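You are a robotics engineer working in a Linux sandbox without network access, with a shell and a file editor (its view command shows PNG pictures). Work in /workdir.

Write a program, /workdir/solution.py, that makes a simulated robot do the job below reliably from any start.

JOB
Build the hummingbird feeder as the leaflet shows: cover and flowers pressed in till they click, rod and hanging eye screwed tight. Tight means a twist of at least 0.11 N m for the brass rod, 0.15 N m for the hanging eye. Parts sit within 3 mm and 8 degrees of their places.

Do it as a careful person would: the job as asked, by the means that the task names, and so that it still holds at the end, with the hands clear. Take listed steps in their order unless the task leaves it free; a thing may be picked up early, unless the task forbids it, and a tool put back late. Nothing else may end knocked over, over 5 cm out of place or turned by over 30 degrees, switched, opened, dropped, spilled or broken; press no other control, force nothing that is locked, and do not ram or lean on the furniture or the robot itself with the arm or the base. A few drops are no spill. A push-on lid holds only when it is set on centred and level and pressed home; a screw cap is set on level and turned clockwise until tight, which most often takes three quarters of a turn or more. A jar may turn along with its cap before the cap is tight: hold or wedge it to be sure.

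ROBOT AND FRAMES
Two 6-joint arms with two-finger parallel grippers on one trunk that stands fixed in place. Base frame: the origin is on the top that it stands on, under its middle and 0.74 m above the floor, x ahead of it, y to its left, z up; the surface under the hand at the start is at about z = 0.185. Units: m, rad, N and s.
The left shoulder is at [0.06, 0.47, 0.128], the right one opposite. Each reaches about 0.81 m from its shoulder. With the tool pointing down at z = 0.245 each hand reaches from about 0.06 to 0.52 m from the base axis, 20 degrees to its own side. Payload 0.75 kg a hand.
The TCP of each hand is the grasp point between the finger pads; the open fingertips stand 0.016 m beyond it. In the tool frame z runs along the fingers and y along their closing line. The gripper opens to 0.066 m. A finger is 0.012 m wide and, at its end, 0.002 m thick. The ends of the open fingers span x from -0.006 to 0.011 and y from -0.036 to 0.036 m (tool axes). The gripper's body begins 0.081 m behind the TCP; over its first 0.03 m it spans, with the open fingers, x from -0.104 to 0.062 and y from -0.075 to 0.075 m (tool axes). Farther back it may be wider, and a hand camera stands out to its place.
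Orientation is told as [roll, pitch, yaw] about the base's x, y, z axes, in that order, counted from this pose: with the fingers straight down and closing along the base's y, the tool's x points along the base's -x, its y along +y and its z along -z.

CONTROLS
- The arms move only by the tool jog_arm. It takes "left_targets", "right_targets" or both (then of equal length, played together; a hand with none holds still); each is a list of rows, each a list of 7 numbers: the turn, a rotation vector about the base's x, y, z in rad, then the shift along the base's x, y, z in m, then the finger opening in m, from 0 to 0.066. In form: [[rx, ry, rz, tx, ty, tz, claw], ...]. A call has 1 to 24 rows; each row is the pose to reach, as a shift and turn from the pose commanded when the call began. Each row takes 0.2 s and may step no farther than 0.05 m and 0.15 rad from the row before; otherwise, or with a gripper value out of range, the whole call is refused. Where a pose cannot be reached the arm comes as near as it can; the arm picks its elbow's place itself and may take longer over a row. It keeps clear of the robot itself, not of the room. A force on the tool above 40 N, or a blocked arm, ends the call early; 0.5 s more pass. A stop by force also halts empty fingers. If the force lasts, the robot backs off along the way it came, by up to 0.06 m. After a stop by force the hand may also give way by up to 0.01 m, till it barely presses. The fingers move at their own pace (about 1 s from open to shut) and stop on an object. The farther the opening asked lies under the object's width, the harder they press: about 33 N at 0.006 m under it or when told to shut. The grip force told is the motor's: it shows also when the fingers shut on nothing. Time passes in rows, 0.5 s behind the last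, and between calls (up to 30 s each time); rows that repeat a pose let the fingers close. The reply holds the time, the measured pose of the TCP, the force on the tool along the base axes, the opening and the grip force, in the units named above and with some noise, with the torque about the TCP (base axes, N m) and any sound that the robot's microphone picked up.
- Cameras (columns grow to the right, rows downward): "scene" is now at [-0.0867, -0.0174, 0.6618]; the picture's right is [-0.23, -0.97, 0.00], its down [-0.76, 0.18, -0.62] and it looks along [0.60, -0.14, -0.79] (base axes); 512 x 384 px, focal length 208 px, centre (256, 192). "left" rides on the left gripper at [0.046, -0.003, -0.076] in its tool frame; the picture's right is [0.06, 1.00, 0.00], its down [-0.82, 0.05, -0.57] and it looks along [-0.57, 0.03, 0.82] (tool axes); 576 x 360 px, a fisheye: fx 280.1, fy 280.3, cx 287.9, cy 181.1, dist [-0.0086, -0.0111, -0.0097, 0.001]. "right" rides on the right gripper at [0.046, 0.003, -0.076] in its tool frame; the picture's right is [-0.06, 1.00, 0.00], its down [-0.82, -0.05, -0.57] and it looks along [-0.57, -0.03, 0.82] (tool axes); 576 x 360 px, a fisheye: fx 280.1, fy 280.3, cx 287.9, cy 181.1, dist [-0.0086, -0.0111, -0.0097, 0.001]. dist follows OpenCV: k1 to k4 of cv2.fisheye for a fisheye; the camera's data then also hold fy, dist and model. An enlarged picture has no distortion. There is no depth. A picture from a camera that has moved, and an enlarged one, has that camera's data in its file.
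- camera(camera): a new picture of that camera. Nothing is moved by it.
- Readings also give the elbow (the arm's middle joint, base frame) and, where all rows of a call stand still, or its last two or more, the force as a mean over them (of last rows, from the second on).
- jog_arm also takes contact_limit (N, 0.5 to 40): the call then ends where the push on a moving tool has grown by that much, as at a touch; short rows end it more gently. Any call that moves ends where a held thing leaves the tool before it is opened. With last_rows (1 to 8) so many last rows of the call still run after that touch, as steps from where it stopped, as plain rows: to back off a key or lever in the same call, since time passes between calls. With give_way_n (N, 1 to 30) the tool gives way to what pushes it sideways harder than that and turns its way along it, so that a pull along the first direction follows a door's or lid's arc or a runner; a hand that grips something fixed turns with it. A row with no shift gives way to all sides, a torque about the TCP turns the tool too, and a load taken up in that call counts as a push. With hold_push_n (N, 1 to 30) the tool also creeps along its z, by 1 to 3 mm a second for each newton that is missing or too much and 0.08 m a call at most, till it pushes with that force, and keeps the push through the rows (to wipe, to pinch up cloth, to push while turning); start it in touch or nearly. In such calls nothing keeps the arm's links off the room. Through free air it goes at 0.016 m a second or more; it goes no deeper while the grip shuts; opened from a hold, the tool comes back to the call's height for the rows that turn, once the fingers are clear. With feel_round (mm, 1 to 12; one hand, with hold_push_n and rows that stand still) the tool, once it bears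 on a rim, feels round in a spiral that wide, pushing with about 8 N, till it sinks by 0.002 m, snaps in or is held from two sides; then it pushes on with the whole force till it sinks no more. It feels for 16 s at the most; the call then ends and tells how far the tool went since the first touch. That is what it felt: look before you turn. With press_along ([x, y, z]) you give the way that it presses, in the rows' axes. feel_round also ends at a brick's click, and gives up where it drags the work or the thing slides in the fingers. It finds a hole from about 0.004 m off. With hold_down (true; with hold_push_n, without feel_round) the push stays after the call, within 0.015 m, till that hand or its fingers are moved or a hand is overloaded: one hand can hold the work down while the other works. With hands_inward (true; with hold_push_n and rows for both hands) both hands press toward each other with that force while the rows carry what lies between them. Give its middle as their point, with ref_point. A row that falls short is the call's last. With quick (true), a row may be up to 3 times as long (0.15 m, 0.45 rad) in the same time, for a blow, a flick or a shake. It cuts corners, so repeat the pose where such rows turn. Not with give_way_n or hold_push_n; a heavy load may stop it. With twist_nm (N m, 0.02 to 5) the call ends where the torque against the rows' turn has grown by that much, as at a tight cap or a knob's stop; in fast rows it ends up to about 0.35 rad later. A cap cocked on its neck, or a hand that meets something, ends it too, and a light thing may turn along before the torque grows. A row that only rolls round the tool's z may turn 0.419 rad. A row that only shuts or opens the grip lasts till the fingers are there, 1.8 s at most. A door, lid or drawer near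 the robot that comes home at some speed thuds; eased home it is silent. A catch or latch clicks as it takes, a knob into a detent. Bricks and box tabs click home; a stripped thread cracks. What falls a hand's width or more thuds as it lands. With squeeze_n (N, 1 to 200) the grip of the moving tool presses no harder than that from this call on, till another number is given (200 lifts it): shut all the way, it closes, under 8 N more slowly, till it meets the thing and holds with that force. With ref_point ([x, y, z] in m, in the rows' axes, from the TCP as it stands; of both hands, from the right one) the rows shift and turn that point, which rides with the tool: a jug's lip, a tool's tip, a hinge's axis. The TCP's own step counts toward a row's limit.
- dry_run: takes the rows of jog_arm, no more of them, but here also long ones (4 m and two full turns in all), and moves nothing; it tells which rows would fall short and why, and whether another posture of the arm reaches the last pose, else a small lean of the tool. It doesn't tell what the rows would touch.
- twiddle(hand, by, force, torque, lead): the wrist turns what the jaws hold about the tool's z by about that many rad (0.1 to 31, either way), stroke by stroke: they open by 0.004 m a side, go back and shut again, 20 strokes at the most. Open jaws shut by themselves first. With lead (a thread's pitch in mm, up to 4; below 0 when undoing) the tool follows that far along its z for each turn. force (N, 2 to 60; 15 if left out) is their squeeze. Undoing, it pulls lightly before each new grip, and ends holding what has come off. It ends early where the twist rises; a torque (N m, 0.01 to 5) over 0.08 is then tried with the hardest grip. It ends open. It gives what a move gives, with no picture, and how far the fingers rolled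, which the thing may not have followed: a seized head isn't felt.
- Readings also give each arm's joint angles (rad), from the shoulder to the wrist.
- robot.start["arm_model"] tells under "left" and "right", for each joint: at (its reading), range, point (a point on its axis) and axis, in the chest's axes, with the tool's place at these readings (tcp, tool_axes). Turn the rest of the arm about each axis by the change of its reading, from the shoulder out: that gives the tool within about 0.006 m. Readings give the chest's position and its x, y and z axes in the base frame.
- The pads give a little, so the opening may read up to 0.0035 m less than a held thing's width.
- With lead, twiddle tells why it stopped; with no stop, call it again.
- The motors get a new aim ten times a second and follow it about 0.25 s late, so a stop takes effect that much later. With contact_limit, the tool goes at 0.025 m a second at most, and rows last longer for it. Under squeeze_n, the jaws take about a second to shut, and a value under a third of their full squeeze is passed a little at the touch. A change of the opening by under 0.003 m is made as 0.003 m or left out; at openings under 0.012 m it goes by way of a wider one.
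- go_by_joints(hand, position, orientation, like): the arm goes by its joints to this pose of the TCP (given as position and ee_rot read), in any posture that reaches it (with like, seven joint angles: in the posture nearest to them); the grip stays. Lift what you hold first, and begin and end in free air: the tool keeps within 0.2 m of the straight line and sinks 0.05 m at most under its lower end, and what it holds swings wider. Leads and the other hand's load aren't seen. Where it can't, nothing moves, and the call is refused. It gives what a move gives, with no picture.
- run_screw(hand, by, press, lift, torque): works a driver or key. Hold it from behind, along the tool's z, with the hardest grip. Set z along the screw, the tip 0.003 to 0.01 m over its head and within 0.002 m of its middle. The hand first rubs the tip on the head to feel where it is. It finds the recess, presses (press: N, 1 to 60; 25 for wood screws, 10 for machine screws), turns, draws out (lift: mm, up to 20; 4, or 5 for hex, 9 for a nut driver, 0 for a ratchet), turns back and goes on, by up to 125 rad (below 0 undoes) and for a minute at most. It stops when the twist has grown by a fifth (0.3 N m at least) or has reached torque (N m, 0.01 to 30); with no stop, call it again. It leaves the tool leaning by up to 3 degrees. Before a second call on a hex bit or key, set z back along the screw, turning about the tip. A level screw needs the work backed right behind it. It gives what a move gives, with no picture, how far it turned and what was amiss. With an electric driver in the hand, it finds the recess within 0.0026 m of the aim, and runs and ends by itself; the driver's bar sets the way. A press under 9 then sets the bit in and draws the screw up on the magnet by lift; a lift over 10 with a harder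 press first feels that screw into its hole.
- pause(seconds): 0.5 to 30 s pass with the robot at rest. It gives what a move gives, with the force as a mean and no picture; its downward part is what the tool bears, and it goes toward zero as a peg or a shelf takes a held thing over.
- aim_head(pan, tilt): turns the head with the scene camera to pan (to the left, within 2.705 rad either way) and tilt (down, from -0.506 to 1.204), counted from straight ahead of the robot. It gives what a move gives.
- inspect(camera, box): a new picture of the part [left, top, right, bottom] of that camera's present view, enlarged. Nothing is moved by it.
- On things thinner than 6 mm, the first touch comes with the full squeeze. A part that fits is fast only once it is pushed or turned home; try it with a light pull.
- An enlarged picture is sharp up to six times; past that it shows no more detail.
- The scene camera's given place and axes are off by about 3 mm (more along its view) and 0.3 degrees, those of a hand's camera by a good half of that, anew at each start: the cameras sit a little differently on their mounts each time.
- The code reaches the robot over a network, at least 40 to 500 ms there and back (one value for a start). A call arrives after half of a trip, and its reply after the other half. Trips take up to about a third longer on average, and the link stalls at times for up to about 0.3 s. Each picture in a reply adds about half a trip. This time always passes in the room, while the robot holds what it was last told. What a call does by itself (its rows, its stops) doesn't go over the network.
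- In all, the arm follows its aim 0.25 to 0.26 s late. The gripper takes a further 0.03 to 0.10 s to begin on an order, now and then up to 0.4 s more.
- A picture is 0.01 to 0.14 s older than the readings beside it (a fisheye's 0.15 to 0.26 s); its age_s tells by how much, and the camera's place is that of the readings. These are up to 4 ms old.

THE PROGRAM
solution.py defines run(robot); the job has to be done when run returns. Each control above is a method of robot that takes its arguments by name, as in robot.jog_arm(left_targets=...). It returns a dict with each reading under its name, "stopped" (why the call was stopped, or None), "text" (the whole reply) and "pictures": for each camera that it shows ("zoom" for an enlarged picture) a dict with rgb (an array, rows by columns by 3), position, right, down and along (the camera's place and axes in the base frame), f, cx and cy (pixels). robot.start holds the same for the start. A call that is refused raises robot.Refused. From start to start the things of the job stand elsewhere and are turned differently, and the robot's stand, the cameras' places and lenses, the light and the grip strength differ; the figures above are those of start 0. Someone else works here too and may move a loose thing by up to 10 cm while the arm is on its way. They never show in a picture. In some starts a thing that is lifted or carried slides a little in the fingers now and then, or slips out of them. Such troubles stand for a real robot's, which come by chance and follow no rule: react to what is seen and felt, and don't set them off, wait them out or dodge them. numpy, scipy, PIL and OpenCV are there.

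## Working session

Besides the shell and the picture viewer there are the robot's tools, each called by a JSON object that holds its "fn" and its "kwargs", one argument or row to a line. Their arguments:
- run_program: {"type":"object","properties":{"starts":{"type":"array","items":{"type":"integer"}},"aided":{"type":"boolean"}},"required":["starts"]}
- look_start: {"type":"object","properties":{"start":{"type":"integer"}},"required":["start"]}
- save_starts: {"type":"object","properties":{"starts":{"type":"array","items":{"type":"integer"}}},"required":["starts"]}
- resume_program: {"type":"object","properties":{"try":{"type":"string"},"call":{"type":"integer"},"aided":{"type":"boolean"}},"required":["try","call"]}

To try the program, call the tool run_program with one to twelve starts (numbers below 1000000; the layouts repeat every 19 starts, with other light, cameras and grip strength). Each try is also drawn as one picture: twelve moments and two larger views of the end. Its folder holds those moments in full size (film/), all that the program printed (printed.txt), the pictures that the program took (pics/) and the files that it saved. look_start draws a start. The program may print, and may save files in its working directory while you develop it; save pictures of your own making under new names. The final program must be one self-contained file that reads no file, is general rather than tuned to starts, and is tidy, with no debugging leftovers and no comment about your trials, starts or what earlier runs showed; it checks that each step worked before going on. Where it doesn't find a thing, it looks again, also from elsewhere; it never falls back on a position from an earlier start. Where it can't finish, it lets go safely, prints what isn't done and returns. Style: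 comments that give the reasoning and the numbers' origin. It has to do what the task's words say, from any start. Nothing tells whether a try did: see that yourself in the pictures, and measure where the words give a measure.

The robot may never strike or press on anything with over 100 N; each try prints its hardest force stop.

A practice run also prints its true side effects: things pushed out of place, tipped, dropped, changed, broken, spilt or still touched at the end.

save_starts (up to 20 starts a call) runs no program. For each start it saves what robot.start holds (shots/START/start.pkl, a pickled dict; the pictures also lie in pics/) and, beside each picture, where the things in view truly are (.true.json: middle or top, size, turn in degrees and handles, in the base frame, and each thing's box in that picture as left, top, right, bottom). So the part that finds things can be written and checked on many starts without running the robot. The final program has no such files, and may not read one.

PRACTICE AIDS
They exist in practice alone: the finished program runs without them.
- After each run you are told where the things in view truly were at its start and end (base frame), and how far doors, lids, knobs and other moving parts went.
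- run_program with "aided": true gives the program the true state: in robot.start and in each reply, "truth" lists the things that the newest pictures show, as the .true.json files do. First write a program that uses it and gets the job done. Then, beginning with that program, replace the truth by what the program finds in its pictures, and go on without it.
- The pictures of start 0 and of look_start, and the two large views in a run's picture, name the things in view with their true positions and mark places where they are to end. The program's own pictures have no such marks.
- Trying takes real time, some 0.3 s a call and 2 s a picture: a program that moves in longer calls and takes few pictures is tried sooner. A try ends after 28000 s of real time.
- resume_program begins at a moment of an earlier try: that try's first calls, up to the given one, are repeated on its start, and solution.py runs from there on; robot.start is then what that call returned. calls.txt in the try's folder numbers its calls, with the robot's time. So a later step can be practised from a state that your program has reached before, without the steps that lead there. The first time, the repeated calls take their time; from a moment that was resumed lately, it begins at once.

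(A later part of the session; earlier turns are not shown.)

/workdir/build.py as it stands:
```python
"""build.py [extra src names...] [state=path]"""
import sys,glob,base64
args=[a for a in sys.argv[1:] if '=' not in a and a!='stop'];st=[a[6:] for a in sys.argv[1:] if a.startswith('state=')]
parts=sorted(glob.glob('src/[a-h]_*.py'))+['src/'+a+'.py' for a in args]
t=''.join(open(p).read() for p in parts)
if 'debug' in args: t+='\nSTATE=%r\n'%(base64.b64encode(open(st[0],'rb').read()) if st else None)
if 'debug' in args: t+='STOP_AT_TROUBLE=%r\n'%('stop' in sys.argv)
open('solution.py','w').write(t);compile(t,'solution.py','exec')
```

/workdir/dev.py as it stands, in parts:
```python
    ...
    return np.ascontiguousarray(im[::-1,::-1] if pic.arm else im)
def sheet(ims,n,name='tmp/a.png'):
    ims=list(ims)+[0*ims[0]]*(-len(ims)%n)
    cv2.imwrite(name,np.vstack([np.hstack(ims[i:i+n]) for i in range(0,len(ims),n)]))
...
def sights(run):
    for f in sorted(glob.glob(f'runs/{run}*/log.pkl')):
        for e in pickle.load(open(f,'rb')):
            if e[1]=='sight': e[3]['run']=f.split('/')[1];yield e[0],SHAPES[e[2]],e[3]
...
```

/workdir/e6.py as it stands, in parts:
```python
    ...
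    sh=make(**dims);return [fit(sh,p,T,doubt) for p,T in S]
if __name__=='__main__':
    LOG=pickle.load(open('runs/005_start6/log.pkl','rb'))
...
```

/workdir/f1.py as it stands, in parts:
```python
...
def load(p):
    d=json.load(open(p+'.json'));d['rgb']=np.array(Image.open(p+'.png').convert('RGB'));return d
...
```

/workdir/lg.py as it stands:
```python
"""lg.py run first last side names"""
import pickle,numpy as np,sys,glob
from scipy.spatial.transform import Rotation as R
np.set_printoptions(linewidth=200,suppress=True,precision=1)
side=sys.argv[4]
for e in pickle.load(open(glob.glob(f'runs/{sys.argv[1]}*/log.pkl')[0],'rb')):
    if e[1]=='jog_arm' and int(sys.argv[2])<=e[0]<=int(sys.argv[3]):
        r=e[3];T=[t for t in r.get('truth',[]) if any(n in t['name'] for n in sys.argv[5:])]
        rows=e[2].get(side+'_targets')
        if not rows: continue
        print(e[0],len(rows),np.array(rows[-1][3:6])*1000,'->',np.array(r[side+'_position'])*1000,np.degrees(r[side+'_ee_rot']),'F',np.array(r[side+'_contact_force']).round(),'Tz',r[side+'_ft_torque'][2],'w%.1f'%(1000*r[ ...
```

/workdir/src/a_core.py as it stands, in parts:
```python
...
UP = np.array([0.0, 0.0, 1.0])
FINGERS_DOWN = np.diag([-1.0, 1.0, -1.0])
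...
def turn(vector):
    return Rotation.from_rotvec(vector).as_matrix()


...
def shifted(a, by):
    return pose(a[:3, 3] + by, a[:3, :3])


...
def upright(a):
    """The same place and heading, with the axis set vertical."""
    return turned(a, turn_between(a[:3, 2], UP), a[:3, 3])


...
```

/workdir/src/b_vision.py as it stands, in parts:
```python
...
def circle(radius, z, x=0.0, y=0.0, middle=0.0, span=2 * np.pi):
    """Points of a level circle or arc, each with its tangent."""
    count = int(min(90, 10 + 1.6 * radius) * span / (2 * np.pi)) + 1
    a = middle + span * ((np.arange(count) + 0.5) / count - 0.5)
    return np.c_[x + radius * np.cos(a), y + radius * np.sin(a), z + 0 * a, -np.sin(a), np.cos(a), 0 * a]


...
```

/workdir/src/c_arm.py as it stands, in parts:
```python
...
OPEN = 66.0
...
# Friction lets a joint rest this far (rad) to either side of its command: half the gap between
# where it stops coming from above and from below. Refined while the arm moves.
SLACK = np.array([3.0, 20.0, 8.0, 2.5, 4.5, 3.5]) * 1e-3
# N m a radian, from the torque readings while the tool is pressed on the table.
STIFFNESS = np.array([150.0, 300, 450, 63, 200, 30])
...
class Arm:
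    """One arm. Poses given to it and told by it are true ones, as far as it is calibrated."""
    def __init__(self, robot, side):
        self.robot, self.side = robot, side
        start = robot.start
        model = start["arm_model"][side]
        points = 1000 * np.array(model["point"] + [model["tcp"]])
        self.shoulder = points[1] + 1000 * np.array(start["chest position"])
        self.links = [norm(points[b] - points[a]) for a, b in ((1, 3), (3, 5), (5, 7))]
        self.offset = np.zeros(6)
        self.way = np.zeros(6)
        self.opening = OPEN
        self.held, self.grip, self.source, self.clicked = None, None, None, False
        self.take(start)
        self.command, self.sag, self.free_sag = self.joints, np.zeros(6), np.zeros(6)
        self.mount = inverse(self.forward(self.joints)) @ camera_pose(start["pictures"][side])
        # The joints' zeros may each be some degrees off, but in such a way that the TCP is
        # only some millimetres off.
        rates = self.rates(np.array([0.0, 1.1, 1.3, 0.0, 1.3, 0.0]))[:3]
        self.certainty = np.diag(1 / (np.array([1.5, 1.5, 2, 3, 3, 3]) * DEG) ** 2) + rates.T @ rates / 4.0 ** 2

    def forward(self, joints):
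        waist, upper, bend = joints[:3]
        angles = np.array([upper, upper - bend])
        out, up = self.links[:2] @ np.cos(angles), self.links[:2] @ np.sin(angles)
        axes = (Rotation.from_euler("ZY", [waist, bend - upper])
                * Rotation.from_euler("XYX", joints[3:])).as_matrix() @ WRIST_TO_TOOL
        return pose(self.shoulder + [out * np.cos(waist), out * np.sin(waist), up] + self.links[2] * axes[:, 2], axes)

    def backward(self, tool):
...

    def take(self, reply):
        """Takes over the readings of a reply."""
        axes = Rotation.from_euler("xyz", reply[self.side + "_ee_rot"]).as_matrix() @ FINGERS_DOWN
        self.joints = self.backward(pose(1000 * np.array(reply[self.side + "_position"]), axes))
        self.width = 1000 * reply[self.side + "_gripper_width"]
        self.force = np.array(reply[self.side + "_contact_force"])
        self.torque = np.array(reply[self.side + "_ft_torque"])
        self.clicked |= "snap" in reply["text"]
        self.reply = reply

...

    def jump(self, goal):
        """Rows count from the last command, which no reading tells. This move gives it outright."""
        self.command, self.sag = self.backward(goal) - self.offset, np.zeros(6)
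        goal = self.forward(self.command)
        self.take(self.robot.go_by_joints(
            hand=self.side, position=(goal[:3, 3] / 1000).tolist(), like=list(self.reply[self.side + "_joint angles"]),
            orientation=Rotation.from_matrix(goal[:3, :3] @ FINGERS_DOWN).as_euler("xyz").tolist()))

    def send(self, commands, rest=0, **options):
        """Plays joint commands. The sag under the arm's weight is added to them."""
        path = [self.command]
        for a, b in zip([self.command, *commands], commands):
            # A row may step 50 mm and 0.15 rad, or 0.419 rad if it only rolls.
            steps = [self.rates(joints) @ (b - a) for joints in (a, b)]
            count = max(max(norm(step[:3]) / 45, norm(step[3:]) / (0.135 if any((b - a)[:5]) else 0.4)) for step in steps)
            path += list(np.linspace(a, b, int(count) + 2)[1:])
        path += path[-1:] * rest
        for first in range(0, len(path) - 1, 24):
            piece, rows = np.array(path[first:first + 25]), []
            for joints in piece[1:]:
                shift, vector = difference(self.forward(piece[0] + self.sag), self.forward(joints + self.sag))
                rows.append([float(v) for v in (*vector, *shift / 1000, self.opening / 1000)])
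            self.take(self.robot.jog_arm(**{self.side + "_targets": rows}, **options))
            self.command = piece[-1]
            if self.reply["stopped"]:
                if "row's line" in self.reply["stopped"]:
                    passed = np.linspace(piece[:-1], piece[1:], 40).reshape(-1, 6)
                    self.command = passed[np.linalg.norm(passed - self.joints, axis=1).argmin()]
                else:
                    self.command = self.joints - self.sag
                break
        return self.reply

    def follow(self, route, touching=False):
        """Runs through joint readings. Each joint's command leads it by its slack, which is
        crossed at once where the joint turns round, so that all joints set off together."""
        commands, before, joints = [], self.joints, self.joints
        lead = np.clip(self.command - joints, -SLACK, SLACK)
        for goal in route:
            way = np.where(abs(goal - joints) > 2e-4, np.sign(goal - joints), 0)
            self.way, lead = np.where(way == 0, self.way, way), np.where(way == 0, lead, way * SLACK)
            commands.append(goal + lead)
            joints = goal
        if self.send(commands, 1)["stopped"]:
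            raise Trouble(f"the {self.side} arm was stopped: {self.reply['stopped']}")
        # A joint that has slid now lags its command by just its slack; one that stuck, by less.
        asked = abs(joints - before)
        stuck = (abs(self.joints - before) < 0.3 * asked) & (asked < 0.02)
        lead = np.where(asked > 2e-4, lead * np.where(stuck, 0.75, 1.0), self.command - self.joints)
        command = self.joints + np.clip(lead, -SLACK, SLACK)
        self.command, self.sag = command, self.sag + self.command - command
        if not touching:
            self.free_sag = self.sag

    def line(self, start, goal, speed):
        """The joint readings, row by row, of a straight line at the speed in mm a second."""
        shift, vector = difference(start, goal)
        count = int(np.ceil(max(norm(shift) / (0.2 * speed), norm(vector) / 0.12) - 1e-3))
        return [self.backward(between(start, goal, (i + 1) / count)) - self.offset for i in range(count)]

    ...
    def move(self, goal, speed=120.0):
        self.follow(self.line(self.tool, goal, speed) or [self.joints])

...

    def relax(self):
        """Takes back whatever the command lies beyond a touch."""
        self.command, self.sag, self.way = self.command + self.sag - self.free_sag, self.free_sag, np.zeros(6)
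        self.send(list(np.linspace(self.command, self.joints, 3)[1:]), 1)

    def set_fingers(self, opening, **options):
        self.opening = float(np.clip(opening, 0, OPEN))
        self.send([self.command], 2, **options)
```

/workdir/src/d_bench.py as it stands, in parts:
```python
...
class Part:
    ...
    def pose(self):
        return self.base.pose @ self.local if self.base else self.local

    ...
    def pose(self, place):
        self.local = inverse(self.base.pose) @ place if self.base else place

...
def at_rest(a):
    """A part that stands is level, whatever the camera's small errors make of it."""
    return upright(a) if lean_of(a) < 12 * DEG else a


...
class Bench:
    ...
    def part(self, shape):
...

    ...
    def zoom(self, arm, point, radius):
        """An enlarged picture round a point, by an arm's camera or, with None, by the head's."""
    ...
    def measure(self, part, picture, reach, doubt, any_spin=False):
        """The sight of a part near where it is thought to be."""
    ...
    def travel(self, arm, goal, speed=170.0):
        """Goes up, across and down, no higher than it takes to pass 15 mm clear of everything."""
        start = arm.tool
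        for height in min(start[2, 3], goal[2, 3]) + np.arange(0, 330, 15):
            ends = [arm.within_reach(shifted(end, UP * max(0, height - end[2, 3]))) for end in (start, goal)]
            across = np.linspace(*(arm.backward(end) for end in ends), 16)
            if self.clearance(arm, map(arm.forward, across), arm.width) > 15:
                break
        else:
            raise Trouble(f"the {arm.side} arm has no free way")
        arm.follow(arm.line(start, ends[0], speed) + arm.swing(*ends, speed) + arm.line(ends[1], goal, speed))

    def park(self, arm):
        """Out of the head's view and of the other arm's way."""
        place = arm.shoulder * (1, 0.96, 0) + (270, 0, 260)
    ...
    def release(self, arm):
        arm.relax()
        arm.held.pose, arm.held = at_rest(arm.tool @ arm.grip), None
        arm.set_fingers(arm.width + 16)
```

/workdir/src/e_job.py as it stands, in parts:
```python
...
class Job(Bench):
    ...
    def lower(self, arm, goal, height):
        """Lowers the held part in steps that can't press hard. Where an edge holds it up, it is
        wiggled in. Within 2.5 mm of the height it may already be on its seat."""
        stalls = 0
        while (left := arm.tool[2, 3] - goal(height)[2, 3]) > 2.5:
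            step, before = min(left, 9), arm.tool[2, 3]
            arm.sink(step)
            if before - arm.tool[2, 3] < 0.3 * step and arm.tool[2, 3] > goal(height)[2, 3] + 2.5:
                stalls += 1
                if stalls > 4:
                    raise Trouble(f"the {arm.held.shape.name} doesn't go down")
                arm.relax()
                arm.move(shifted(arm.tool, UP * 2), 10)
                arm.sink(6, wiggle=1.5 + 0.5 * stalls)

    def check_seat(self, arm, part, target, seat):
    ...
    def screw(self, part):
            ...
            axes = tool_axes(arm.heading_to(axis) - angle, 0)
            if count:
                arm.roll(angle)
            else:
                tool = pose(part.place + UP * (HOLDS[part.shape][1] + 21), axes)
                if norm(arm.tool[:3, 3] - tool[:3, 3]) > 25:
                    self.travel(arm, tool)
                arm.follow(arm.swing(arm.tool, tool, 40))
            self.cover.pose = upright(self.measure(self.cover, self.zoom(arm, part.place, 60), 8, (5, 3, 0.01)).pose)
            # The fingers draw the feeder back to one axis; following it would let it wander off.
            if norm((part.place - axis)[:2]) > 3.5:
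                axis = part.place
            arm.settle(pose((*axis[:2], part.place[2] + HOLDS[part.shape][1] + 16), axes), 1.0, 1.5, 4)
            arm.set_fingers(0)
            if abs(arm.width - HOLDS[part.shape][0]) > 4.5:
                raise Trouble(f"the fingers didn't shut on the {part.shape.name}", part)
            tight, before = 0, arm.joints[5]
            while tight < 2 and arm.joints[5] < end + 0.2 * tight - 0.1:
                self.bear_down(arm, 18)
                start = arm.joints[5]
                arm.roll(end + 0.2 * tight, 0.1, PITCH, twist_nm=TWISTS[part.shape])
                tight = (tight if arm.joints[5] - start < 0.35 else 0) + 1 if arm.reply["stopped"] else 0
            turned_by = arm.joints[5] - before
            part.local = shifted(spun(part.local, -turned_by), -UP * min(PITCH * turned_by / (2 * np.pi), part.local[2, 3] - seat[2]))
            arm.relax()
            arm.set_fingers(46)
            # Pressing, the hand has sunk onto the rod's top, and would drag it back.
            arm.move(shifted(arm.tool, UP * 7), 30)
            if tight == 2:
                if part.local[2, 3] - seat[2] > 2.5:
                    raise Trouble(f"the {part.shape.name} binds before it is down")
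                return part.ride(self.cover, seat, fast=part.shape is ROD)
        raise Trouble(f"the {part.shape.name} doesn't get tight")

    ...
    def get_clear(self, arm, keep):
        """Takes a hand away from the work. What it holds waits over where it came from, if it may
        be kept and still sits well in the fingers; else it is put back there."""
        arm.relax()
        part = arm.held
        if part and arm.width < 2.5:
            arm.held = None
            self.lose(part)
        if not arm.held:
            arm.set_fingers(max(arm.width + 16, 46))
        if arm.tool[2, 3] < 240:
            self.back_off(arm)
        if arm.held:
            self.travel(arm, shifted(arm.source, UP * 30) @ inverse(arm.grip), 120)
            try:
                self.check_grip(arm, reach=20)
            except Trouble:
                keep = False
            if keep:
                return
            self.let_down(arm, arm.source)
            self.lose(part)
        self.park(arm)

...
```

```bash
cd /workdir; cut -c1-170 runs/031_start19/printed.txt | head -50; python3 lg.py 031 410 453 right eye cover
```

```text
## 10 screw the rod tight call 247 t 337.5
 [249] measure cover by right m0.70 s0.75 at [ 418.2 -328.4   33. ] moved [ 0.2 -1.4  0.4] [-0.  -0.1  0. ]
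   257 roll r tilt1 [ 418.  -328.5   95.2] [-1.4 -0.5] F [ 0.  0. 20.] Tz 0.2 roll 2.694 w 20.8 | 420 -327 68 y151.0 t0 | 590 -396 5 y91.0 t0 | 420 -327 33 y50.0 t0
 [262] measure cover by right m0.70 s0.81 at [ 418.1 -330.    33. ] moved [-0.1 -1.6  0. ] [-0.1 -0.2  0.2]
   272 roll r tilt1 [ 419.5 -326.6   92.8] [-0.9 -0.1] F [-4. -1. 15.] Tz 0.09 roll 2.688 w 20.8 | 421 -326 68 y-149.0 t0 | 590 -396 5 y91.0 t0 | 421 -326 33 y50.0 t0
 [277] measure cover by right m0.71 s0.70 at [ 418.6 -328.8   33. ] moved [ 0.5  1.2 -0.1] [-0.1 -0.1  0. ]
   287 roll r tilt1 [ 418.4 -326.9   90.8] [-0.7 -0.8] F [ 1. -1. 16.] Tz 0.14 roll 2.691 w 20.8 | 421 -325 66 y-89.0 t0 | 590 -396 5 y91.0 t0 | 421 -325 33 y49.0 t0
 [292] measure cover by right m0.70 s0.77 at [ 418.4 -328.6   32.9] moved [-0.2  0.2 -0.1] [-0.  -0.1 -0.7]
   303 roll r tilt1 [ 415.5 -328.7   94.2] [ 0.8 -0.1] F [ 7.  2. 19.] Tz 0.12 roll 2.694 w 20.7 | 418 -327 66 y-38.0 t0 | 589 -396 5 y91.0 t0 | 419 -327 33 y49.0 t0
 [308] measure cover by right m0.70 s0.77 at [ 415.7 -329.9   33. ] moved [-2.7 -1.3  0.1] [-0.  -0.2  0. ]
   316 roll r tilt2 [ 414.9 -332.2   90.2] [-1.3 -0.9] F [-1.  0. 21.] Tz 0.09 roll 2.690 w 21.1 | 418 -331 64 y11.0 t0 | 589 -396 5 y91.0 t0 | 418 -330 33 y49.0 t0
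 [321] measure cover by right m0.68 s0.82 at [ 414.9 -333.8   32.8] moved [-0.9 -3.9 -0.2] [ 0.  -0.1 -0.1]
   332 roll r tilt1 [ 414.4 -334.5   92.6] [1.3 0.6] F [10.  6. 16.] Tz 0.14 roll 2.697 w 20.4 | 416 -334 64 y60.0 t0 | 589 -397 5 y91.0 t0 | 416 -334 33 y49.0 t0
 [337] measure cover by right m0.64 s0.77 at [ 413.2 -336.5   32.9] moved [-1.7 -2.7  0.1] [ 0.  -0.1 -0.2]
   346 roll r tilt1 [ 416.8 -333.3   91.5] [-0.7 -0.1] F [-6. -1. 15.] Tz 0.21 roll 2.686 w 20.7 | 418 -333 64 y112.0 t0 | 589 -397 5 y91.0 t0 | 418 -333 33 y49.0 t0
 [351] measure cover by right m0.68 s0.74 at [ 415. -336.   33.] moved [1.8 0.5 0.2] [-0.1 -0.1 -0.2]
   [357] jog_arm stopped in row 8 (right hand): the torque grew by the amount asked; the commande 
   357 roll r tilt0 [ 413.3 -335.1   88.9] [ 0.4 -0.1] F [1. 1. 0.] Tz -0.13 roll -2.142 w 20.8 | 416 -334 64 y99.0 t0 | 589 -397 5 y91.0 t0 | 416 -334 33 y48.0 t0
   [361] jog_arm stopped in row 3 (right hand): the torque grew by the amount asked; the commande 
   361 roll r tilt1 [ 413.5 -335.3   88.6] [ 0.5 -0.3] F [1. 0. 1.] Tz -0.05 roll -2.120 w 21.0 | 416 -334 64 y99.0 t0 | 589 -397 5 y91.0 t0 | 416 -334 33 y48.0 t0
== 10 at call 364
## 11 put on the moat cup call 364 t 569.3
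 [367] measure moat cup by right m0.88 s1.00 at [ 581.  -264.7    3.1] moved [-0.6  2.1  3.5] [ 0.   0.1 -0. ]
 [369] measure moat cup by right m0.97 s1.00 at [ 582.2 -264.5    4.3] moved [1.2 0.2 1.2] [0. 0. 0.]
   375 grasp r tilt1 [ 582.5 -264.8   29.1] [-0.4 -0.5] F [-18.  -7.   0.] Tz 0.01 roll 0.108 w 45.4 | 584 -265 5 y91.0 t0
 [377] measure moat cup by right m0.90 s0.93 at [ 580.9 -265.    28.7] moved [-0.8 -0.6 -0. ] [-0.1 -0.1  0. ]
 [380] measure moat cup by right m0.93 s0.93 at [ 414.9 -337.4  180.9] moved [-0.1  0.   0. ] [ 0.1  0.1 -0. ]
 [380] measure cover by right m0.81 s0.56 at [ 413.6 -335.9   32.3] moved [-1.4  0.1 -0.7] [-0.   0.3 -1.2]
   382 bring r tilt1 [ 414.7 -335.4  195. ] [ 0.6 -0.5] F [16.  4.  6.] Tz 0.07 roll -0.040 w 45.4 | 415 -334 170 y99.0 t1 | 416 -334 6 y-110.0 t0
   386 lower r tilt1 [ 414.5 -335.1  158. ] [ 0.2 -0.6] F [ 5.  4. 14.] Tz 0.07 roll -0.041 w 45.4 | 415 -334 133 y99.0 t1 | 416 -334 4 y-110.0 t0
 [390] measure moat cup by right m0.96 s0.97 at [ 413.6 -335.8  133.5] moved [-0.2 -0.3  0.1] [0.  0.2 0. ]
 [390] measure cover by right m0.80 s0.52 at [ 413.8 -335.7   33.3] moved [0.2 0.2 1. ] [ 0.2 -0.1 -0. ]
== 11 at call 390
## 12 set the eye on call 390 t 603.1
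 [392] measure hanging eye by right m0.86 s1.00 at [ 586.  -397.3    4.5] moved [3.2 0.7 1.5] [-0.2  0.4  1. ]
 [394] measure hanging eye by right m0.74 s1.00 at [ 585.6 -396.6    4. ] moved [-0.4  0.8 -0.5] [0.8 0.1 0.2]
   403 grasp r tilt0 [ 586.4 -395.7   25.3] [-0.5 -0.1] F [-6. -0.  3.] Tz 0.0 roll -1.468 w 21.1 | 589 -397 5 y91.0 t0
 [405] measure hanging eye by right m0.80 s0.82 at [ 586.4 -395.3   35.2] moved [ 0.6 -0.7  0.4] [1.2 0.1 0. ]
 [408] measure hanging eye by right m0.64 s0.82 at [ 413.1 -336.7  184.9] moved [-0.1 -0.2  0.2] [-0.3  0.4 -0.1]
 [408] measure cover by right m0.88 s0.81 at [ 414.3 -336.1   33. ] moved [ 0.4 -0.3 -0.3] [ 0.1 -0.1 -0.3]
   409 bring r tilt1 [ 415.4 -335.7  191.4] [-0.9 -0. ] F [17.  6.  5.] Tz 0.06 roll -0.144 w 21.1 | 416 -334 169 y28.0 t1 | 416 -334 6 y-110.0 t0
   410 lower r tilt1 [ 415.5 -335.5  184.7] [-1.4 -0.1] F [ 5.  2. 12.] Tz 0.0 roll -0.147 w 21.1 | 416 -334 163 y28.0 t0 | 416 -334 4 y-110.0 t0
== 12 at call 412
## 13 screw the eye tight call 412 t 633.4
 [414] measure cover by right m0.88 s0.78 at [ 413.4 -335.5   33.4] moved [-0.9  0.5  0.3] [-0.  -0.   0.2]
   421 roll r tilt1 [ 412.8 -337.8  185.9] [-0.3  1.4] F [ 4.  2. 20.] Tz 0.04 roll 1.575 w 21.1 | 414 -335 64 y99.0 t0 | 414 -335 162 y-71.0 t0 | 414 -335 33 y48.0 t0
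 [426] measure cover by right m0.81 s0.84 at [ 409.4 -338.8   33.4] moved [-4.  -3.3  0. ] [-0.2 -0.2  2.3]
   434 roll r tilt1 [ 408.4 -337.9  186.7] [-1.3  0.5] F [ 0.  2. 13.] Tz 0.12 roll 1.582 w 21.1 | 410 -337 64 y101.0 t0 | 410 -337 162 y110.0 t0 | 411 -337 33 y50.0 t0
 [439] measure cover by right m0.79 s0.86 at [ 400.7 -340.2   33.1] moved [-8.7 -1.4 -0.3] [-0.  -0.1  0.5]
   448 roll r tilt4 [ 401.  -338.1  176.9] [-4.1 -0.9] F [-4. -1. 11.] Tz 0.07 roll 1.588 w 20.7 | 402 -337 64 y101.0 t0 | 402 -337 161 y-59.0 t0 | 402 -337 33 y50.0 t0
410 3 [  2.3   0.7 -21.3] -> [ 415.9 -331.7  185.1] [ 4.1 -0.4 26.9] F [ 5.  2. 12.] Tz 0.0 w21.1 | 416 -334 48 y48.0 t0 | 416 -334 187 y28.0 t0 
411 3 [-0.2  0.8  9.5] -> [ 416.  -331.8  185.2] [ 4.1 -0.4 26.8] F [2. 1. 1.] Tz -0.05 w21.1 | 416 -334 48 y48.0 t0 | 416 -334 187 y28.0 t0 
412 3 [0. 0. 0.] -> [ 415.9 -331.7  185.3] [ 4.1 -0.4 26.8] F [-0. -0. -1.] Tz 0.0 w37.0 | 416 -334 48 y48.0 t0 | 416 -334 187 y28.0 t0 
413 2 [-3.7 -0.8 11.8] -> [ 413.1 -332.2  191.9] [ 3.3 -1.7 26.9] F [15.  4.  4.] Tz 0.05 w37.0 | 416 -334 48 y48.0 t0 | 416 -334 187 y28.0 t0 
415 2 [ 2.1 -1.4 -5. ] -> [ 415.5 -332.7  188.5] [ 3.8 -2.5 26.5] F [15.  6.  5.] Tz -0.02 w37.0 | 416 -334 48 y48.0 t0 | 416 -334 187 y28.0 t0 
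416 3 [0. 0. 0.] -> [ 415.2 -332.4  188.2] [ 3.8 -2.6 26.5] F [14.  6.  4.] Tz 0.02 w21.0 | 416 -334 48 y48.0 t0 | 416 -335 187 y28.0 t0 
417 2 [-0.9 -0.8 -8.3] -> [ 414.9 -332.6  188.1] [ 3.8 -2.6 26.6] F [13.  6. 11.] Tz 0.01 w21.0 | 416 -334 48 y48.0 t0 | 416 -335 187 y28.0 t0 
418 2 [-0.6 -0.5 -5. ] -> [ 414.6 -332.7  187.9] [ 3.8 -2.8 26.6] F [ 7.  4. 10.] Tz 0.0 w21.0 | 416 -334 48 y48.0 t0 | 416 -335 187 y28.0 t0 
419 2 [-0.8 -0.6 -5.7] -> [ 414.5 -332.6  187.6] [ 3.6 -2.7 26.6] F [-0. -0.  8.] Tz 0.0 w21.0 | 416 -335 48 y48.0 t0 | 415 -335 187 y28.0 t0 
420 2 [-1.  -0.8 -6.6] -> [ 414.4 -332.8  187.4] [ 3.6 -2.7 26.6] F [ 3.  2. 19.] Tz -0.03 w21.0 | 415 -335 48 y48.0 t0 | 415 -335 187 y28.0 t0 
421 19 [-0.  -0.  -0.3] -> [ 413.4 -334.   186.6] [  1.3   5.2 -72.6] F [ 4.  2. 20.] Tz 0.04 w21.1 | 414 -335 48 y48.0 t0 | 414 -335 186 y-71.0 t0 
422 3 [ 3.   2.8 19.3] -> [ 411.8 -334.3  187.2] [  0.7   6.3 -72.3] F [-11.  -2.  -2.] Tz -0.07 w21.1 | 412 -336 48 y50.0 t0 | 412 -336 187 y-70.0 t0 
423 3 [0. 0. 0.] -> [ 412.  -334.4  187.4] [  0.7   6.3 -72.5] F [-4. -0. -3.] Tz 0.0 w46.0 | 412 -336 48 y50.0 t0 | 412 -336 186 y-70.0 t0 
424 3 [-2.1  0.1 17.7] -> [ 410.3 -333.6  198.3] [  0.1   7.3 -72.6] F [-5. -1. -9.] Tz -0.04 w46.0 | 412 -336 48 y50.0 t0 | 412 -336 186 y-70.0 t0 
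425 10 [ 0. -0. -0.] -> [ 413.2 -332.3  199.5] [ -2.   -6.6 106.2] F [16.  5.  5.] Tz 0.0 w46.0 | 412 -336 48 y50.0 t0 | 412 -336 186 y-70.0 t0 
427 2 [ -1.6  -1.8 -22.3] -> [ 411.2 -335.4  177.9] [ -2.5  -3.2 109.1] F [16.  4.  5.] Tz 0.01 w46.0 | 412 -336 48 y50.0 t0 | 412 -336 186 y-70.0 t0 
428 2 [ 0.5 -0.1 14. ] -> [ 410.4 -334.8  187.9] [ -1.8  -4.  108.4] F [ -4.  -1. -10.] Tz -0.02 w46.0 | 412 -336 48 y50.0 t0 | 412 -336 186 y-70.0 t0 
429 3 [0. 0. 0.] -> [ 410.6 -335.4  188.9] [ -1.8  -4.1 108. ] F [-0.  2. -2.] Tz -0.05 w21.0 | 412 -336 49 y50.0 t0 | 411 -336 187 y-70.0 t0 
430 2 [-0.8 -0.8 -8.1] -> [ 410.5 -335.3  188.8] [ -1.8  -3.9 108. ] F [2. 1. 1.] Tz -0.01 w21.0 | 412 -336 49 y50.0 t0 | 411 -336 187 y-70.0 t0 
431 2 [-1.  -0.9 -8.1] -> [ 410.5 -335.3  188.4] [ -1.8  -3.9 108. ] F [-3.  0.  2.] Tz -0.02 w21.0 | 412 -336 48 y50.0 t0 | 411 -336 187 y-70.0 t0 
432 2 [-1.1 -0.9 -8. ] -> [ 410.5 -335.4  188.1] [ -1.8  -3.8 108. ] F [ 8.  4. 18.] Tz 0.01 w21.0 | 412 -336 48 y50.0 t0 | 412 -336 187 y-70.0 t0 
433 24 [-0.  -0.  -0.4] -> [ 408.5 -334.1  187.2] [  2.8   2.7 -26.9] F [-6. -0. 10.] Tz 0.03 w21.0 | 411 -337 48 y50.0 t0 | 411 -337 186 y155.0 t0 
434 9 [-0.  -0.  -0.1] -> [ 408.9 -334.   187.2] [  0.    4.7 -72.5] F [ 0.  2. 13.] Tz 0.12 w21.1 | 411 -337 48 y50.0 t0 | 410 -337 186 y110.0 t0 
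435 3 [ 0.6  3.8 19.8] -> [ 404.9 -334.6  191. ] [ -1.7   5.4 -72.4] F [-7. -2. -6.] Tz -0.03 w21.1 | 404 -337 51 y50.0 t1 | 406 -338 189 y110.0 t1 
436 3 [0. 0. 0.] -> [ 405.2 -334.5  191.4] [ -1.6   5.5 -72.4] F [-7. -2. -6.] Tz -0.05 w46.0 | 403 -337 48 y50.0 t0 | 403 -337 186 y111.0 t0 
437 3 [-4.8 -0.1 20.8] -> [ 402.5 -333.6  204.8] [ -2.6   6.1 -72.4] F [-0.  1. -7.] Tz -0.05 w46.0 | 403 -337 48 y50.0 t0 | 403 -337 186 y111.0 t0 
438 10 [-0.  0.  0.] -> [ 405.7 -332.5  207.8] [  0.2  -5.1 109.8] F [13.  5.  4.] Tz -0.04 w46.0 | 403 -337 48 y50.0 t0 | 403 -337 186 y111.0 t0 
440 2 [ -4.3  -3.7 -21.6] -> [ 400.5 -338.4  187.1] [ -3.3  -3.  111. ] F [17.  5.  5.] Tz -0.08 w46.0 | 403 -337 48 y50.0 t0 | 403 -337 186 y111.0 t0 
441 2 [  4.2   4.6 -10.7] -> [ 401.1 -336.2  182.2] [ -0.7  -3.5 110.4] F [-13.  -6.  -7.] Tz 0.03 w46.0 | 403 -337 48 y50.0 t0 | 403 -337 186 y111.0 t0 
442 2 [-0.1  0.1  3.7] -> [ 401.2 -335.6  185. ] [ -0.7  -3.6 110.6] F [-14.  -6.  -7.] Tz -0.04 w46.0 | 403 -337 48 y50.0 t0 | 403 -337 186 y111.0 t0 
443 3 [0. 0. 0.] -> [ 401.7 -334.9  185.2] [ -0.6  -3.8 110.8] F [-12.  -4.  -0.] Tz -0.02 w21.1 | 403 -337 48 y50.0 t0 | 403 -337 186 y111.0 t0 
444 2 [-1.  -0.9 -7.8] -> [ 401.8 -334.7  184.8] [ -0.5  -3.5 110.8] F [-9. -4.  3.] Tz 0.06 w21.1 | 403 -337 48 y50.0 t0 | 403 -337 186 y111.0 t0 
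445 2 [-1.1 -0.9 -7.7] -> [ 401.6 -334.9  184.6] [ -0.3  -3.5 110.8] F [-9. -2.  9.] Tz 0.02 w21.1 | 403 -337 48 y50.0 t0 | 403 -337 186 y111.0 t0 
446 2 [-1.  -0.7 -5.9] -> [ 401.7 -334.9  184.4] [ -0.2  -3.5 110.8] F [-8. -3. 18.] Tz 0.04 w21.1 | 403 -337 48 y50.0 t0 | 403 -337 186 y111.0 t0 
447 24 [-0.  -0.  -0.4] -> [ 400.9 -334.1  177.5] [  0.7   4.5 -21.7] F [-5. -1. 13.] Tz 0.06 w20.6 | 403 -337 48 y50.0 t0 | 403 -337 186 y-9.0 t0 
448 10 [-0.  -0.  -0.1] -> [ 401.3 -334.   177.1] [ -3.1   4.3 -72.3] F [-4. -1. 11.] Tz 0.07 w20.7 | 402 -337 48 y50.0 t0 | 402 -337 185 y-59.0 t0 
449 3 [ 1.7  2.3 19. ] -> [ 398.9 -334.   180.9] [ -4.7   4.8 -72.5] F [-16.  -6.  -5.] Tz 0.03 w20.6 | 394 -338 52 y50.0 t3 | 400 -337 189 y-58.0 t3 
450 3 [0. 0. 0.] -> [ 398.6 -332.4  181.4] [ -4.7   5.2 -72.5] F [-8. -2. -4.] Tz -0.03 w45.6 | 392 -339 48 y50.0 t0 | 392 -339 186 y-58.0 t0 
451 3 [-3.4  1.6 20.9] -> [ 396.4 -331.   196.4] [ -5.7   5.8 -72.4] F [-7. -3. -9.] Tz 0.0 w45.6 | 392 -339 48 y50.0 t0 | 392 -339 186 y-58.0 t0 
452 10 [0. 0. 0.] -> [ 399.6 -330.7  196.9] [  4.1  -4.9 107.5] F [13.  5.  3.] Tz 0.0 w45.6 | 392 -339 48 y50.0 t0 | 392 -339 186 y-58.0 t0 
```

```bash
cd /workdir; cat > f4.py <<'E'
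from dev import *
import sys
class R0: pass
r=R0();r.start=pickle.load(open(glob.glob('shots/*/start.pkl')[0],'rb'))
arms={s:Arm(r,s) for s in ('left','right')}
def chain(spec):
    out=[]
    for run,upto in spec:
        out+=[e for e in pickle.load(open(glob.glob(f'runs/{run}*/log.pkl')[0],'rb')) if e[1] in('jog_arm','go_by_joints') and e[0]<=upto]
    return out
def rows_of(L):
    cmd={};D=[];prev={}
    for n,name,k,rep in L:
        side=k.get('hand') or ('left' if 'left_targets' in k else 'right');a=arms[side]
        a.take(rep)
        if name=='go_by_joints':
            cmd[side]=pose(np.array(k['position'])*1000,Rotation.from_euler('xyz',k['orientation']).as_matrix()@FINGERS_DOWN)
        else:
            row=k[side+'_targets'][-1];c=cmd[side]
            cmd[side]=pose(c[:3,3]+1000*np.array(row[3:6]),turn(np.array(row[:3]))@c[:3,:3])
            if rep['stopped']: cmd[side]=a.forward(a.joints)
        q=a.joints
        if side in prev: D.append((n,side,q,q-prev[side],a.backward(cmd[side])-q,a.force.copy(),a.width))
        prev[side]=q
    return D
if __name__=='__main__':
    D=rows_of(chain([('027',73),('030',247),('031',999)]))
    import matplotlib;matplotlib.use('Agg');import matplotlib.pyplot as plt
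    fig,ax=plt.subplots(2,5,figsize=(18,8))
    for i,side in enumerate(('left','right')):
        for j in range(5):
            S=[d for d in D if d[1]==side and abs(d[3][j])>0.003 and max(abs(d[3][:5]))<0.15 and d[5][2]<10]
            x=[306*np.cos(d[2][1])+300*np.cos(d[2][1]-d[2][2]) for d in S]
            ax[i,j].scatter(x,[1000*d[4][j] for d in S],c=['r' if d[3][j]>0 else 'b' for d in S],s=10);ax[i,j].set_title(f'{side} {j}');ax[i,j].grid()
    plt.tight_layout();plt.savefig('tmp/a.png',dpi=90)
E
python3 f4.py
```

```text
Traceback (most recent call last):
  File "/workdir/f4.py", line 28, in <module>
    import matplotlib;matplotlib.use('Agg');import matplotlib.pyplot as plt
    ^^^^^^^^^^^^^^^^^
ModuleNotFoundError: No module named 'matplotlib'
```

```bash
cd /workdir; cat >> dev.py <<'E'
def plot(x,y,c,title,size=(350,330),ylim=None):
    im=np.full((size[1],size[0],3),255,np.uint8);x=np.array(x);y=np.array(y)
    if not len(x): return im
    x0,x1=x.min()-1e-6,x.max()+1e-6;y0,y1=ylim or (y.min()-1e-6,y.max()+1e-6)
    X=lambda v:int(40+(v-x0)/(x1-x0)*(size[0]-50));Y=lambda v:int(size[1]-20-(v-y0)/(y1-y0)*(size[1]-45))
    for v in np.linspace(y0,y1,5): cv2.line(im,(40,Y(v)),(size[0],Y(v)),(220,)*3);cv2.putText(im,'%.3g'%v,(0,Y(v)),0,.4,(0,0,0))
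    for v in np.linspace(x0,x1,4): cv2.putText(im,'%.3g'%v,(X(v)-20,size[1]-4),0,.4,(0,0,0))
    for a,b,k in zip(x,y,c): cv2.circle(im,(X(a),Y(b)),2,(0,0,255) if k else (255,0,0),-1)
    cv2.putText(im,title,(60,15),0,.5,(0,0,0));return im
E
python3 - <<'E'
p='/workdir/f4.py';t=open(p).read()
a=t.index('    import matplotlib')
t=t[:a]+'''    ims=[]
    for i,side in enumerate(('left','right')):
        for j in range(5):
            S=[d for d in D if d[1]==side and abs(d[3][j])>0.003 and d[5][2]<10]
            x=[306*np.cos(d[2][1])+300*np.cos(d[2][1]-d[2][2]) for d in S]
            ims.append(plot(x,[1000*d[4][j] for d in S],[d[3][j]>0 for d in S],f'{side} {j}'))
    sheet(ims,5)
'''
open(p,'w').write(t)
E
python3 f4.py
```

```text
(no output)
```

View /workdir/tmp/a.png

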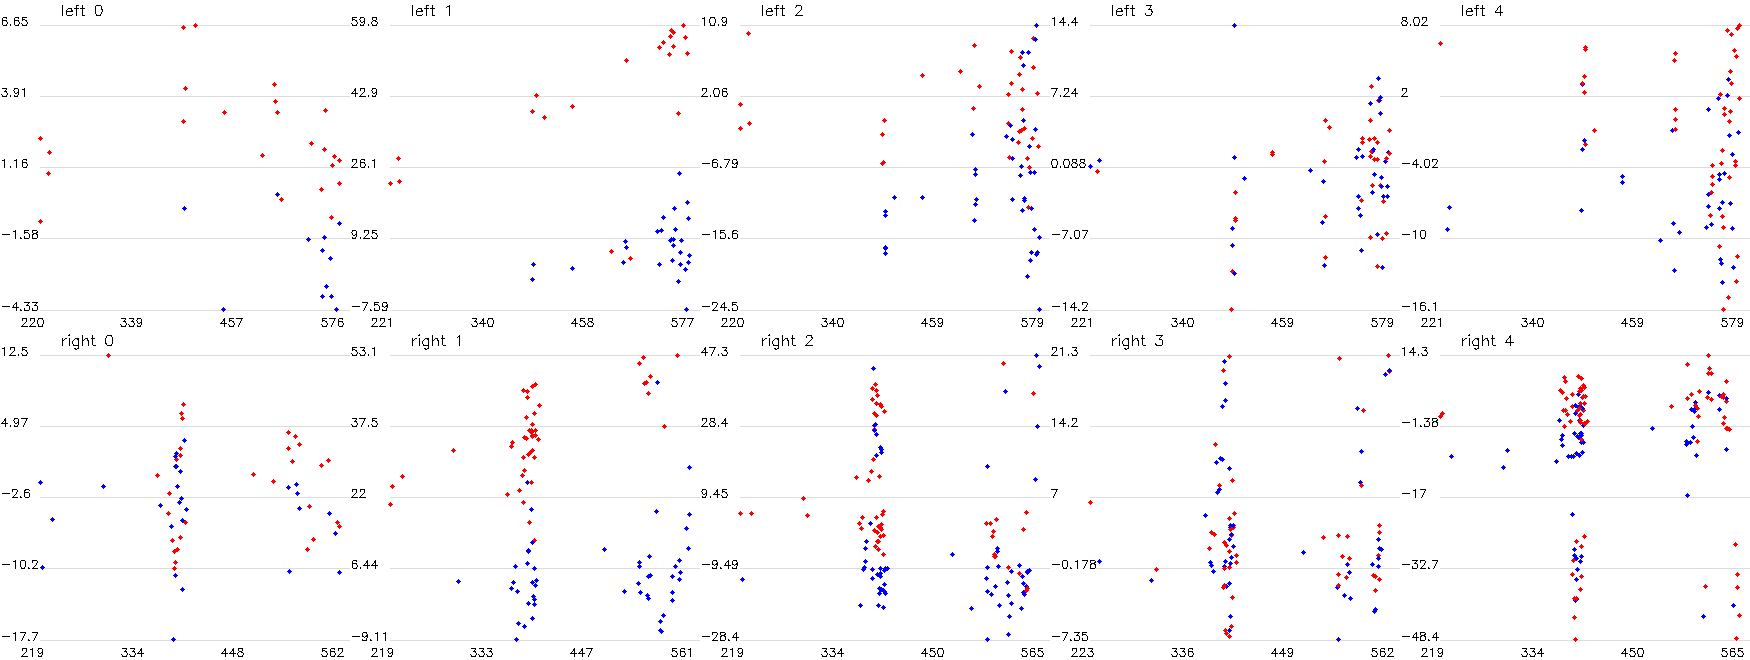

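```bash
cd /workdir; python3 - <<'E'
p='src/c_arm.py';t=open(p).read()
t=t.replace('''# where it stops coming from above and from below. Refined while the arm moves.
SLACK = np.array([3.0, 20.0, 8.0, 2.5, 4.5, 3.5]) * 1e-3
''','''# where it stops coming from above and from below. The shoulder's is for the wrist 500 mm out.
SLACK = np.array([3.0, 20.0, 6.5, 2.5, 4.0, 3.5]) * 1e-3
''')
t=t.replace('''    def take(self, reply):''','''    def slack(self, joints):
        """The shoulder's friction grows with the weight that it bears, and so with the reach."""
        reach = self.links[0] * np.cos(joints[1]) + self.links[1] * np.cos(joints[1] - joints[2])
        return SLACK * (1, max(reach, 250) / 500, 1, 1, 1, 1)

    def take(self, reply):''')
a=t.index('    def jump(');b=t.index('    def send(')
t=t[:a]+'''    def jump(self, goal):
        """Rows count from the last command, which no reading tells, and which a stop shifts. This
        move gives it outright. If it is refused, rows still do, only less exactly."""
        command = self.backward(goal) - self.offset
        sent = self.forward(command + self.free_sag)
        try:
            self.take(self.robot.go_by_joints(
                hand=self.side, position=(sent[:3, 3] / 1000).tolist(), like=list(self.reply[self.side + "_joint angles"]),
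                orientation=Rotation.from_matrix(sent[:3, :3] @ FINGERS_DOWN).as_euler("xyz").tolist()))
            self.command, self.sag, self.way, self.in_step = command, self.free_sag, np.zeros(6), True
        except self.robot.Refused:
            self.move(goal)

'''+t[b:]
a=t.index('            if self.reply["stopped"]:\n                if "row');b=t.index('        return self.reply\n')
t=t[:a]+'''            if self.reply["stopped"]:
                self.command, self.in_step = self.joints - self.sag, False
                break
'''+t[b:]
t=t.replace("        self.opening = OPEN\n","        self.opening, self.in_step = OPEN, False\n")
t=t.replace("lead = np.clip(self.command - joints, -SLACK, SLACK)","slack = self.slack(joints)\n        lead = np.clip(self.command - joints, -slack, slack)")
t=t.replace("            self.way, lead = np.where(way == 0, self.way, way), np.where(way == 0, lead, way * SLACK)","            slack = self.slack(goal)\n            self.way, lead = np.where(way == 0, self.way, way), np.where(way == 0, lead, way * slack)")
t=t.replace("np.clip(lead, -SLACK, SLACK)","np.clip(lead, -slack, slack)")
t=t.replace("        if not touching:\n","        if self.in_step and not touching:\n")
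t=t.replace('''    def relax(self):
        """Takes back whatever the command lies beyond a touch."""
        self.command, self.sag, self.way = self.command + self.sag - self.free_sag, self.free_sag, np.zeros(6)
        self.send(list(np.linspace(self.command, self.joints, 3)[1:]), 1)
''','''    def relax(self, opening=None):
        """Takes back whatever the command lies beyond a touch. Fingers that open meanwhile neither
        slide down what they held nor lift it."""
        self.command, self.sag, self.way = self.command + self.sag - self.free_sag, self.free_sag, np.zeros(6)
        self.opening = min(opening or self.opening, OPEN)
        self.send(list(np.linspace(self.command, self.joints, 4)[1:]), 3 if opening else 1)
''')
t=t.replace('''    def set_fingers(self, opening, **options):
        self.opening = float(np.clip(opening, 0, OPEN))
        self.send([self.command], 2, **options)
''','''    def shut(self):
        self.opening = 0.0
        self.send([self.command], 2)
''')
open(p,'w').write(t)

p='src/d_bench.py';t=open(p).read()
t=t.replace("arm.set_fingers(0)","arm.shut()")
t=t.replace('''        arm.relax()
        arm.held.pose, arm.held = at_rest(arm.tool @ arm.grip), None
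        arm.set_fingers(arm.width + 16)
''','''        arm.held.pose, arm.held = at_rest(arm.tool @ arm.grip), None
        arm.relax(arm.width + 16)
''')
t=t.replace('''arm.line(ends[1], goal, speed))
''','''arm.line(ends[1], goal, speed))
        if not arm.in_step:
            arm.jump(goal)
''')
open(p,'w').write(t)

p='src/e_job.py';t=open(p).read()
t=t.replace("arm.set_fingers(0)","arm.shut()")
t=t.replace('''            arm.relax()
            arm.set_fingers(46)
''','''            arm.relax(46)
''')
t=t.replace('''            if tight == 2:
''','''            if not arm.in_step:
                arm.jump(shifted(arm.tool, UP * 2))
            if tight == 2:
''')
t=t.replace("            arm.set_fingers(max(arm.width + 16, 46))","            arm.relax(max(arm.width + 16, 46))")
t=t.replace('''            self.cover.pose = upright(self.measure(self.cover, self.zoom(arm, part.place, 60), 8, (5, 3, 0.01)).pose)
''','''            # The feeder may have turned along, but the nut stands as the fingers left it.
            spin = part.pose[:3, :3]
            self.cover.pose = upright(self.measure(self.cover, self.zoom(arm, part.place, 60), 12, (8, 3, 0.01), True).pose)
            part.pose = pose(part.place, spin)
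''')
open(p,'w').write(t)
p='src/debug.py';t=open(p).read()
t=t.replace("        return o\n    if f[0] == 'list'","        if f[2] == 'Arm' and not hasattr(o, 'in_step'): o.in_step = True\n        return o\n    if f[0] == 'list'")
open(p,'w').write(t)
E
python3 build.py debug full stop state=runs/030_start19/state_9.bin
```

```text
(no output)
```

{"fn": "resume_program", "kwargs": {
  "try": "030_start19",
  "call": 247,
  "aided": true
}}

```text
start 19: the program ran to its end; ended at 617 s after 153 calls; force stops 0; side effects: hum eye is still touched; picture: runs/032_start19/film.png
truly, at the start (base frame, m): nectar basin middle [0.46, -0.089, 0.033], turned -67.0 degrees; perch ring middle [0.421, -0.327, 0.02], turned 91.0 degrees; ant moat cup middle [0.585, -0.264, 0.018], turned 91.0 degrees; feeder cover middle [0.431, 0.142, 0.02], turned 90.0 degrees; flower port middle [0.591, 0.084, 0.019], turned 90.0 degrees; flower port middle [0.591, 0.144, 0.019], turned 90.0 degrees; flower port middle [0.624, 0.245, 0.017], turned -80.0 degrees; brass rod middle [0.589, -0.336, 0.057], turned 91.0 degrees; hanging eye middle [0.59, -0.396, 0.029], turned 91.0 degrees; feeder leaflet middle [0.18, -0.06, 0.133], turned 90.0 degrees; flower tray middle [0.471, 0.143, 0.009], turned 90.0 degrees; perch tray middle [0.471, -0.326, 0.007], turned 91.0 degrees
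truly, at the end (base frame, m): nectar basin middle [0.416, -0.332, 0.038], turned -109.0 degrees; perch ring middle [0.416, -0.334, 0.026], turned 94.0 degrees; ant moat cup middle [0.416, -0.332, 0.146], turned 98.0 degrees; feeder cover middle [0.416, -0.332, 0.048], turned 48.0 degrees; flower port middle [0.451, -0.364, 0.049], turned 28.0 degrees; flower port middle [0.426, -0.285, 0.049], turned 48.0 degrees; flower port middle [0.37, -0.347, 0.049], turned -113.0 degrees; brass rod middle [0.416, -0.332, 0.115], turned 85.0 degrees; hanging eye middle [0.415, -0.331, 0.207], turned 28.0 degrees; perch tray middle [0.469, -0.327, 0.007], turned 91.0 degrees; feeder leaflet middle [0.18, -0.06, 0.133], turned 90.0 degrees; flower tray middle [0.471, 0.143, 0.009], turned 90.0 degrees
 -1.2 -0. ] [-0.  -0.1 -0.7]
   [348] jog_arm stopped in row 10 (right hand): the torque grew by the amount asked; the command 
   348 roll r tilt1 [ 413.4 -333.    88.9] [-0.9  0.2] F [1. 1. 1.] Tz -0.11 roll -1.887 w 20.8 | 416 -332 64 y85.0 t0 | 589 -397 5 y91.0 t0 | 416 -332 33 y48.0 t0
   [351] jog_arm stopped in row 3 (right hand): the torque grew by the amount asked; the commande 
   351 roll r tilt1 [ 413.5 -333.    88.2] [-1.   0.2] F [0. 1. 1.] Tz -0.05 roll -1.853 w 21.0 | 416 -333 64 y85.0 t0 | 589 -397 5 y91.0 t0 | 416 -333 33 y48.0 t0
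== 10 at call 354
## 11 put on the moat cup call 354 t 559.1
 [357] measure moat cup by right m0.87 s1.00 at [ 580.7 -264.7    4. ] moved [-0.9  2.1  4.4] [0.  0.1 0. ]
 [359] measure moat cup by right m0.96 s1.00 at [ 581.7 -264.2    3.1] moved [ 1.   0.5 -1. ] [0.1 0.1 0. ]
   365 grasp r tilt0 [ 582.  -263.8   27.4] [-0.1 -0.4] F [-27. -10.  -0.] Tz -0.05 roll 0.097 w 45.4 | 584 -264 5 y91.0 t0
 [367] measure moat cup by right m0.90 s0.93 at [ 580.8 -264.9   34.5] moved [-0.8  0.2  1.6] [ 0. -0. -0.]
 [370] measure moat cup by right m0.91 s0.93 at [ 413.6 -335.2  184.4] moved [-0.  -0.   0.1] [0. 0. 0.]
 [370] measure cover by right m0.81 s0.61 at [ 413.7 -334.2   32.7] moved [-0.  -0.2 -0.1] [ 0.   0.1 -0.5]
   375 bring r tilt1 [ 414.7 -333.3  192.8] [-0.3 -0.8] F [-14.  -5.  -6.] Tz -0.02 roll -0.049 w 45.4 | 415 -332 170 y99.0 t1 | 416 -333 6 y-109.0 t0
   379 lower r tilt1 [ 415.4 -332.8  157.8] [ 0.1 -0.9] F [4. 0. 7.] Tz 0.05 roll -0.041 w 45.4 | 416 -332 135 y99.0 t1 | 416 -332 6 y-109.0 t0
 [382] measure moat cup by right m0.95 s0.97 at [ 414.3 -333.6  133.4] moved [-0.1 -0.2 -1.5] [-0.   0.1  0. ]
 [382] measure cover by right m0.84 s0.52 at [ 413.8 -334.    33.2] moved [0.1 0.2 0.5] [0.1 0.2 0. ]
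== 11 at call 382
## 12 set the eye on call 382 t 593.9
 [384] measure hanging eye by right m0.84 s1.00 at [ 585.4 -397.5    4.5] moved [2.6 0.5 1.5] [-0.3  0.3  1. ]
 [386] measure hanging eye by right m0.73 s1.00 at [ 585.5 -397.6    4.6] moved [ 0.  -0.   0.1] [ 0.6 -0.   0. ]
   395 grasp r tilt0 [ 585.8 -395.8   25. ] [-0.2 -0.1] F [-3. -1.  4.] Tz -0.03 roll -1.471 w 21.1 | 588 -397 5 y91.0 t0
 [397] measure hanging eye by right m0.84 s0.82 at [ 583.4 -397.8   34.2] moved [ 0.1  0.7 -0.2] [ 1.3  0.2 -0. ]
 [400] measure hanging eye by right m0.57 s0.80 at [ 412.  -334.6  184.5] moved [-0.5 -1.3  0.3] [-2.2  1.5 -1. ]
Trying to set the eye on: the hanging eye isn't where it should be.
stop at trouble
```

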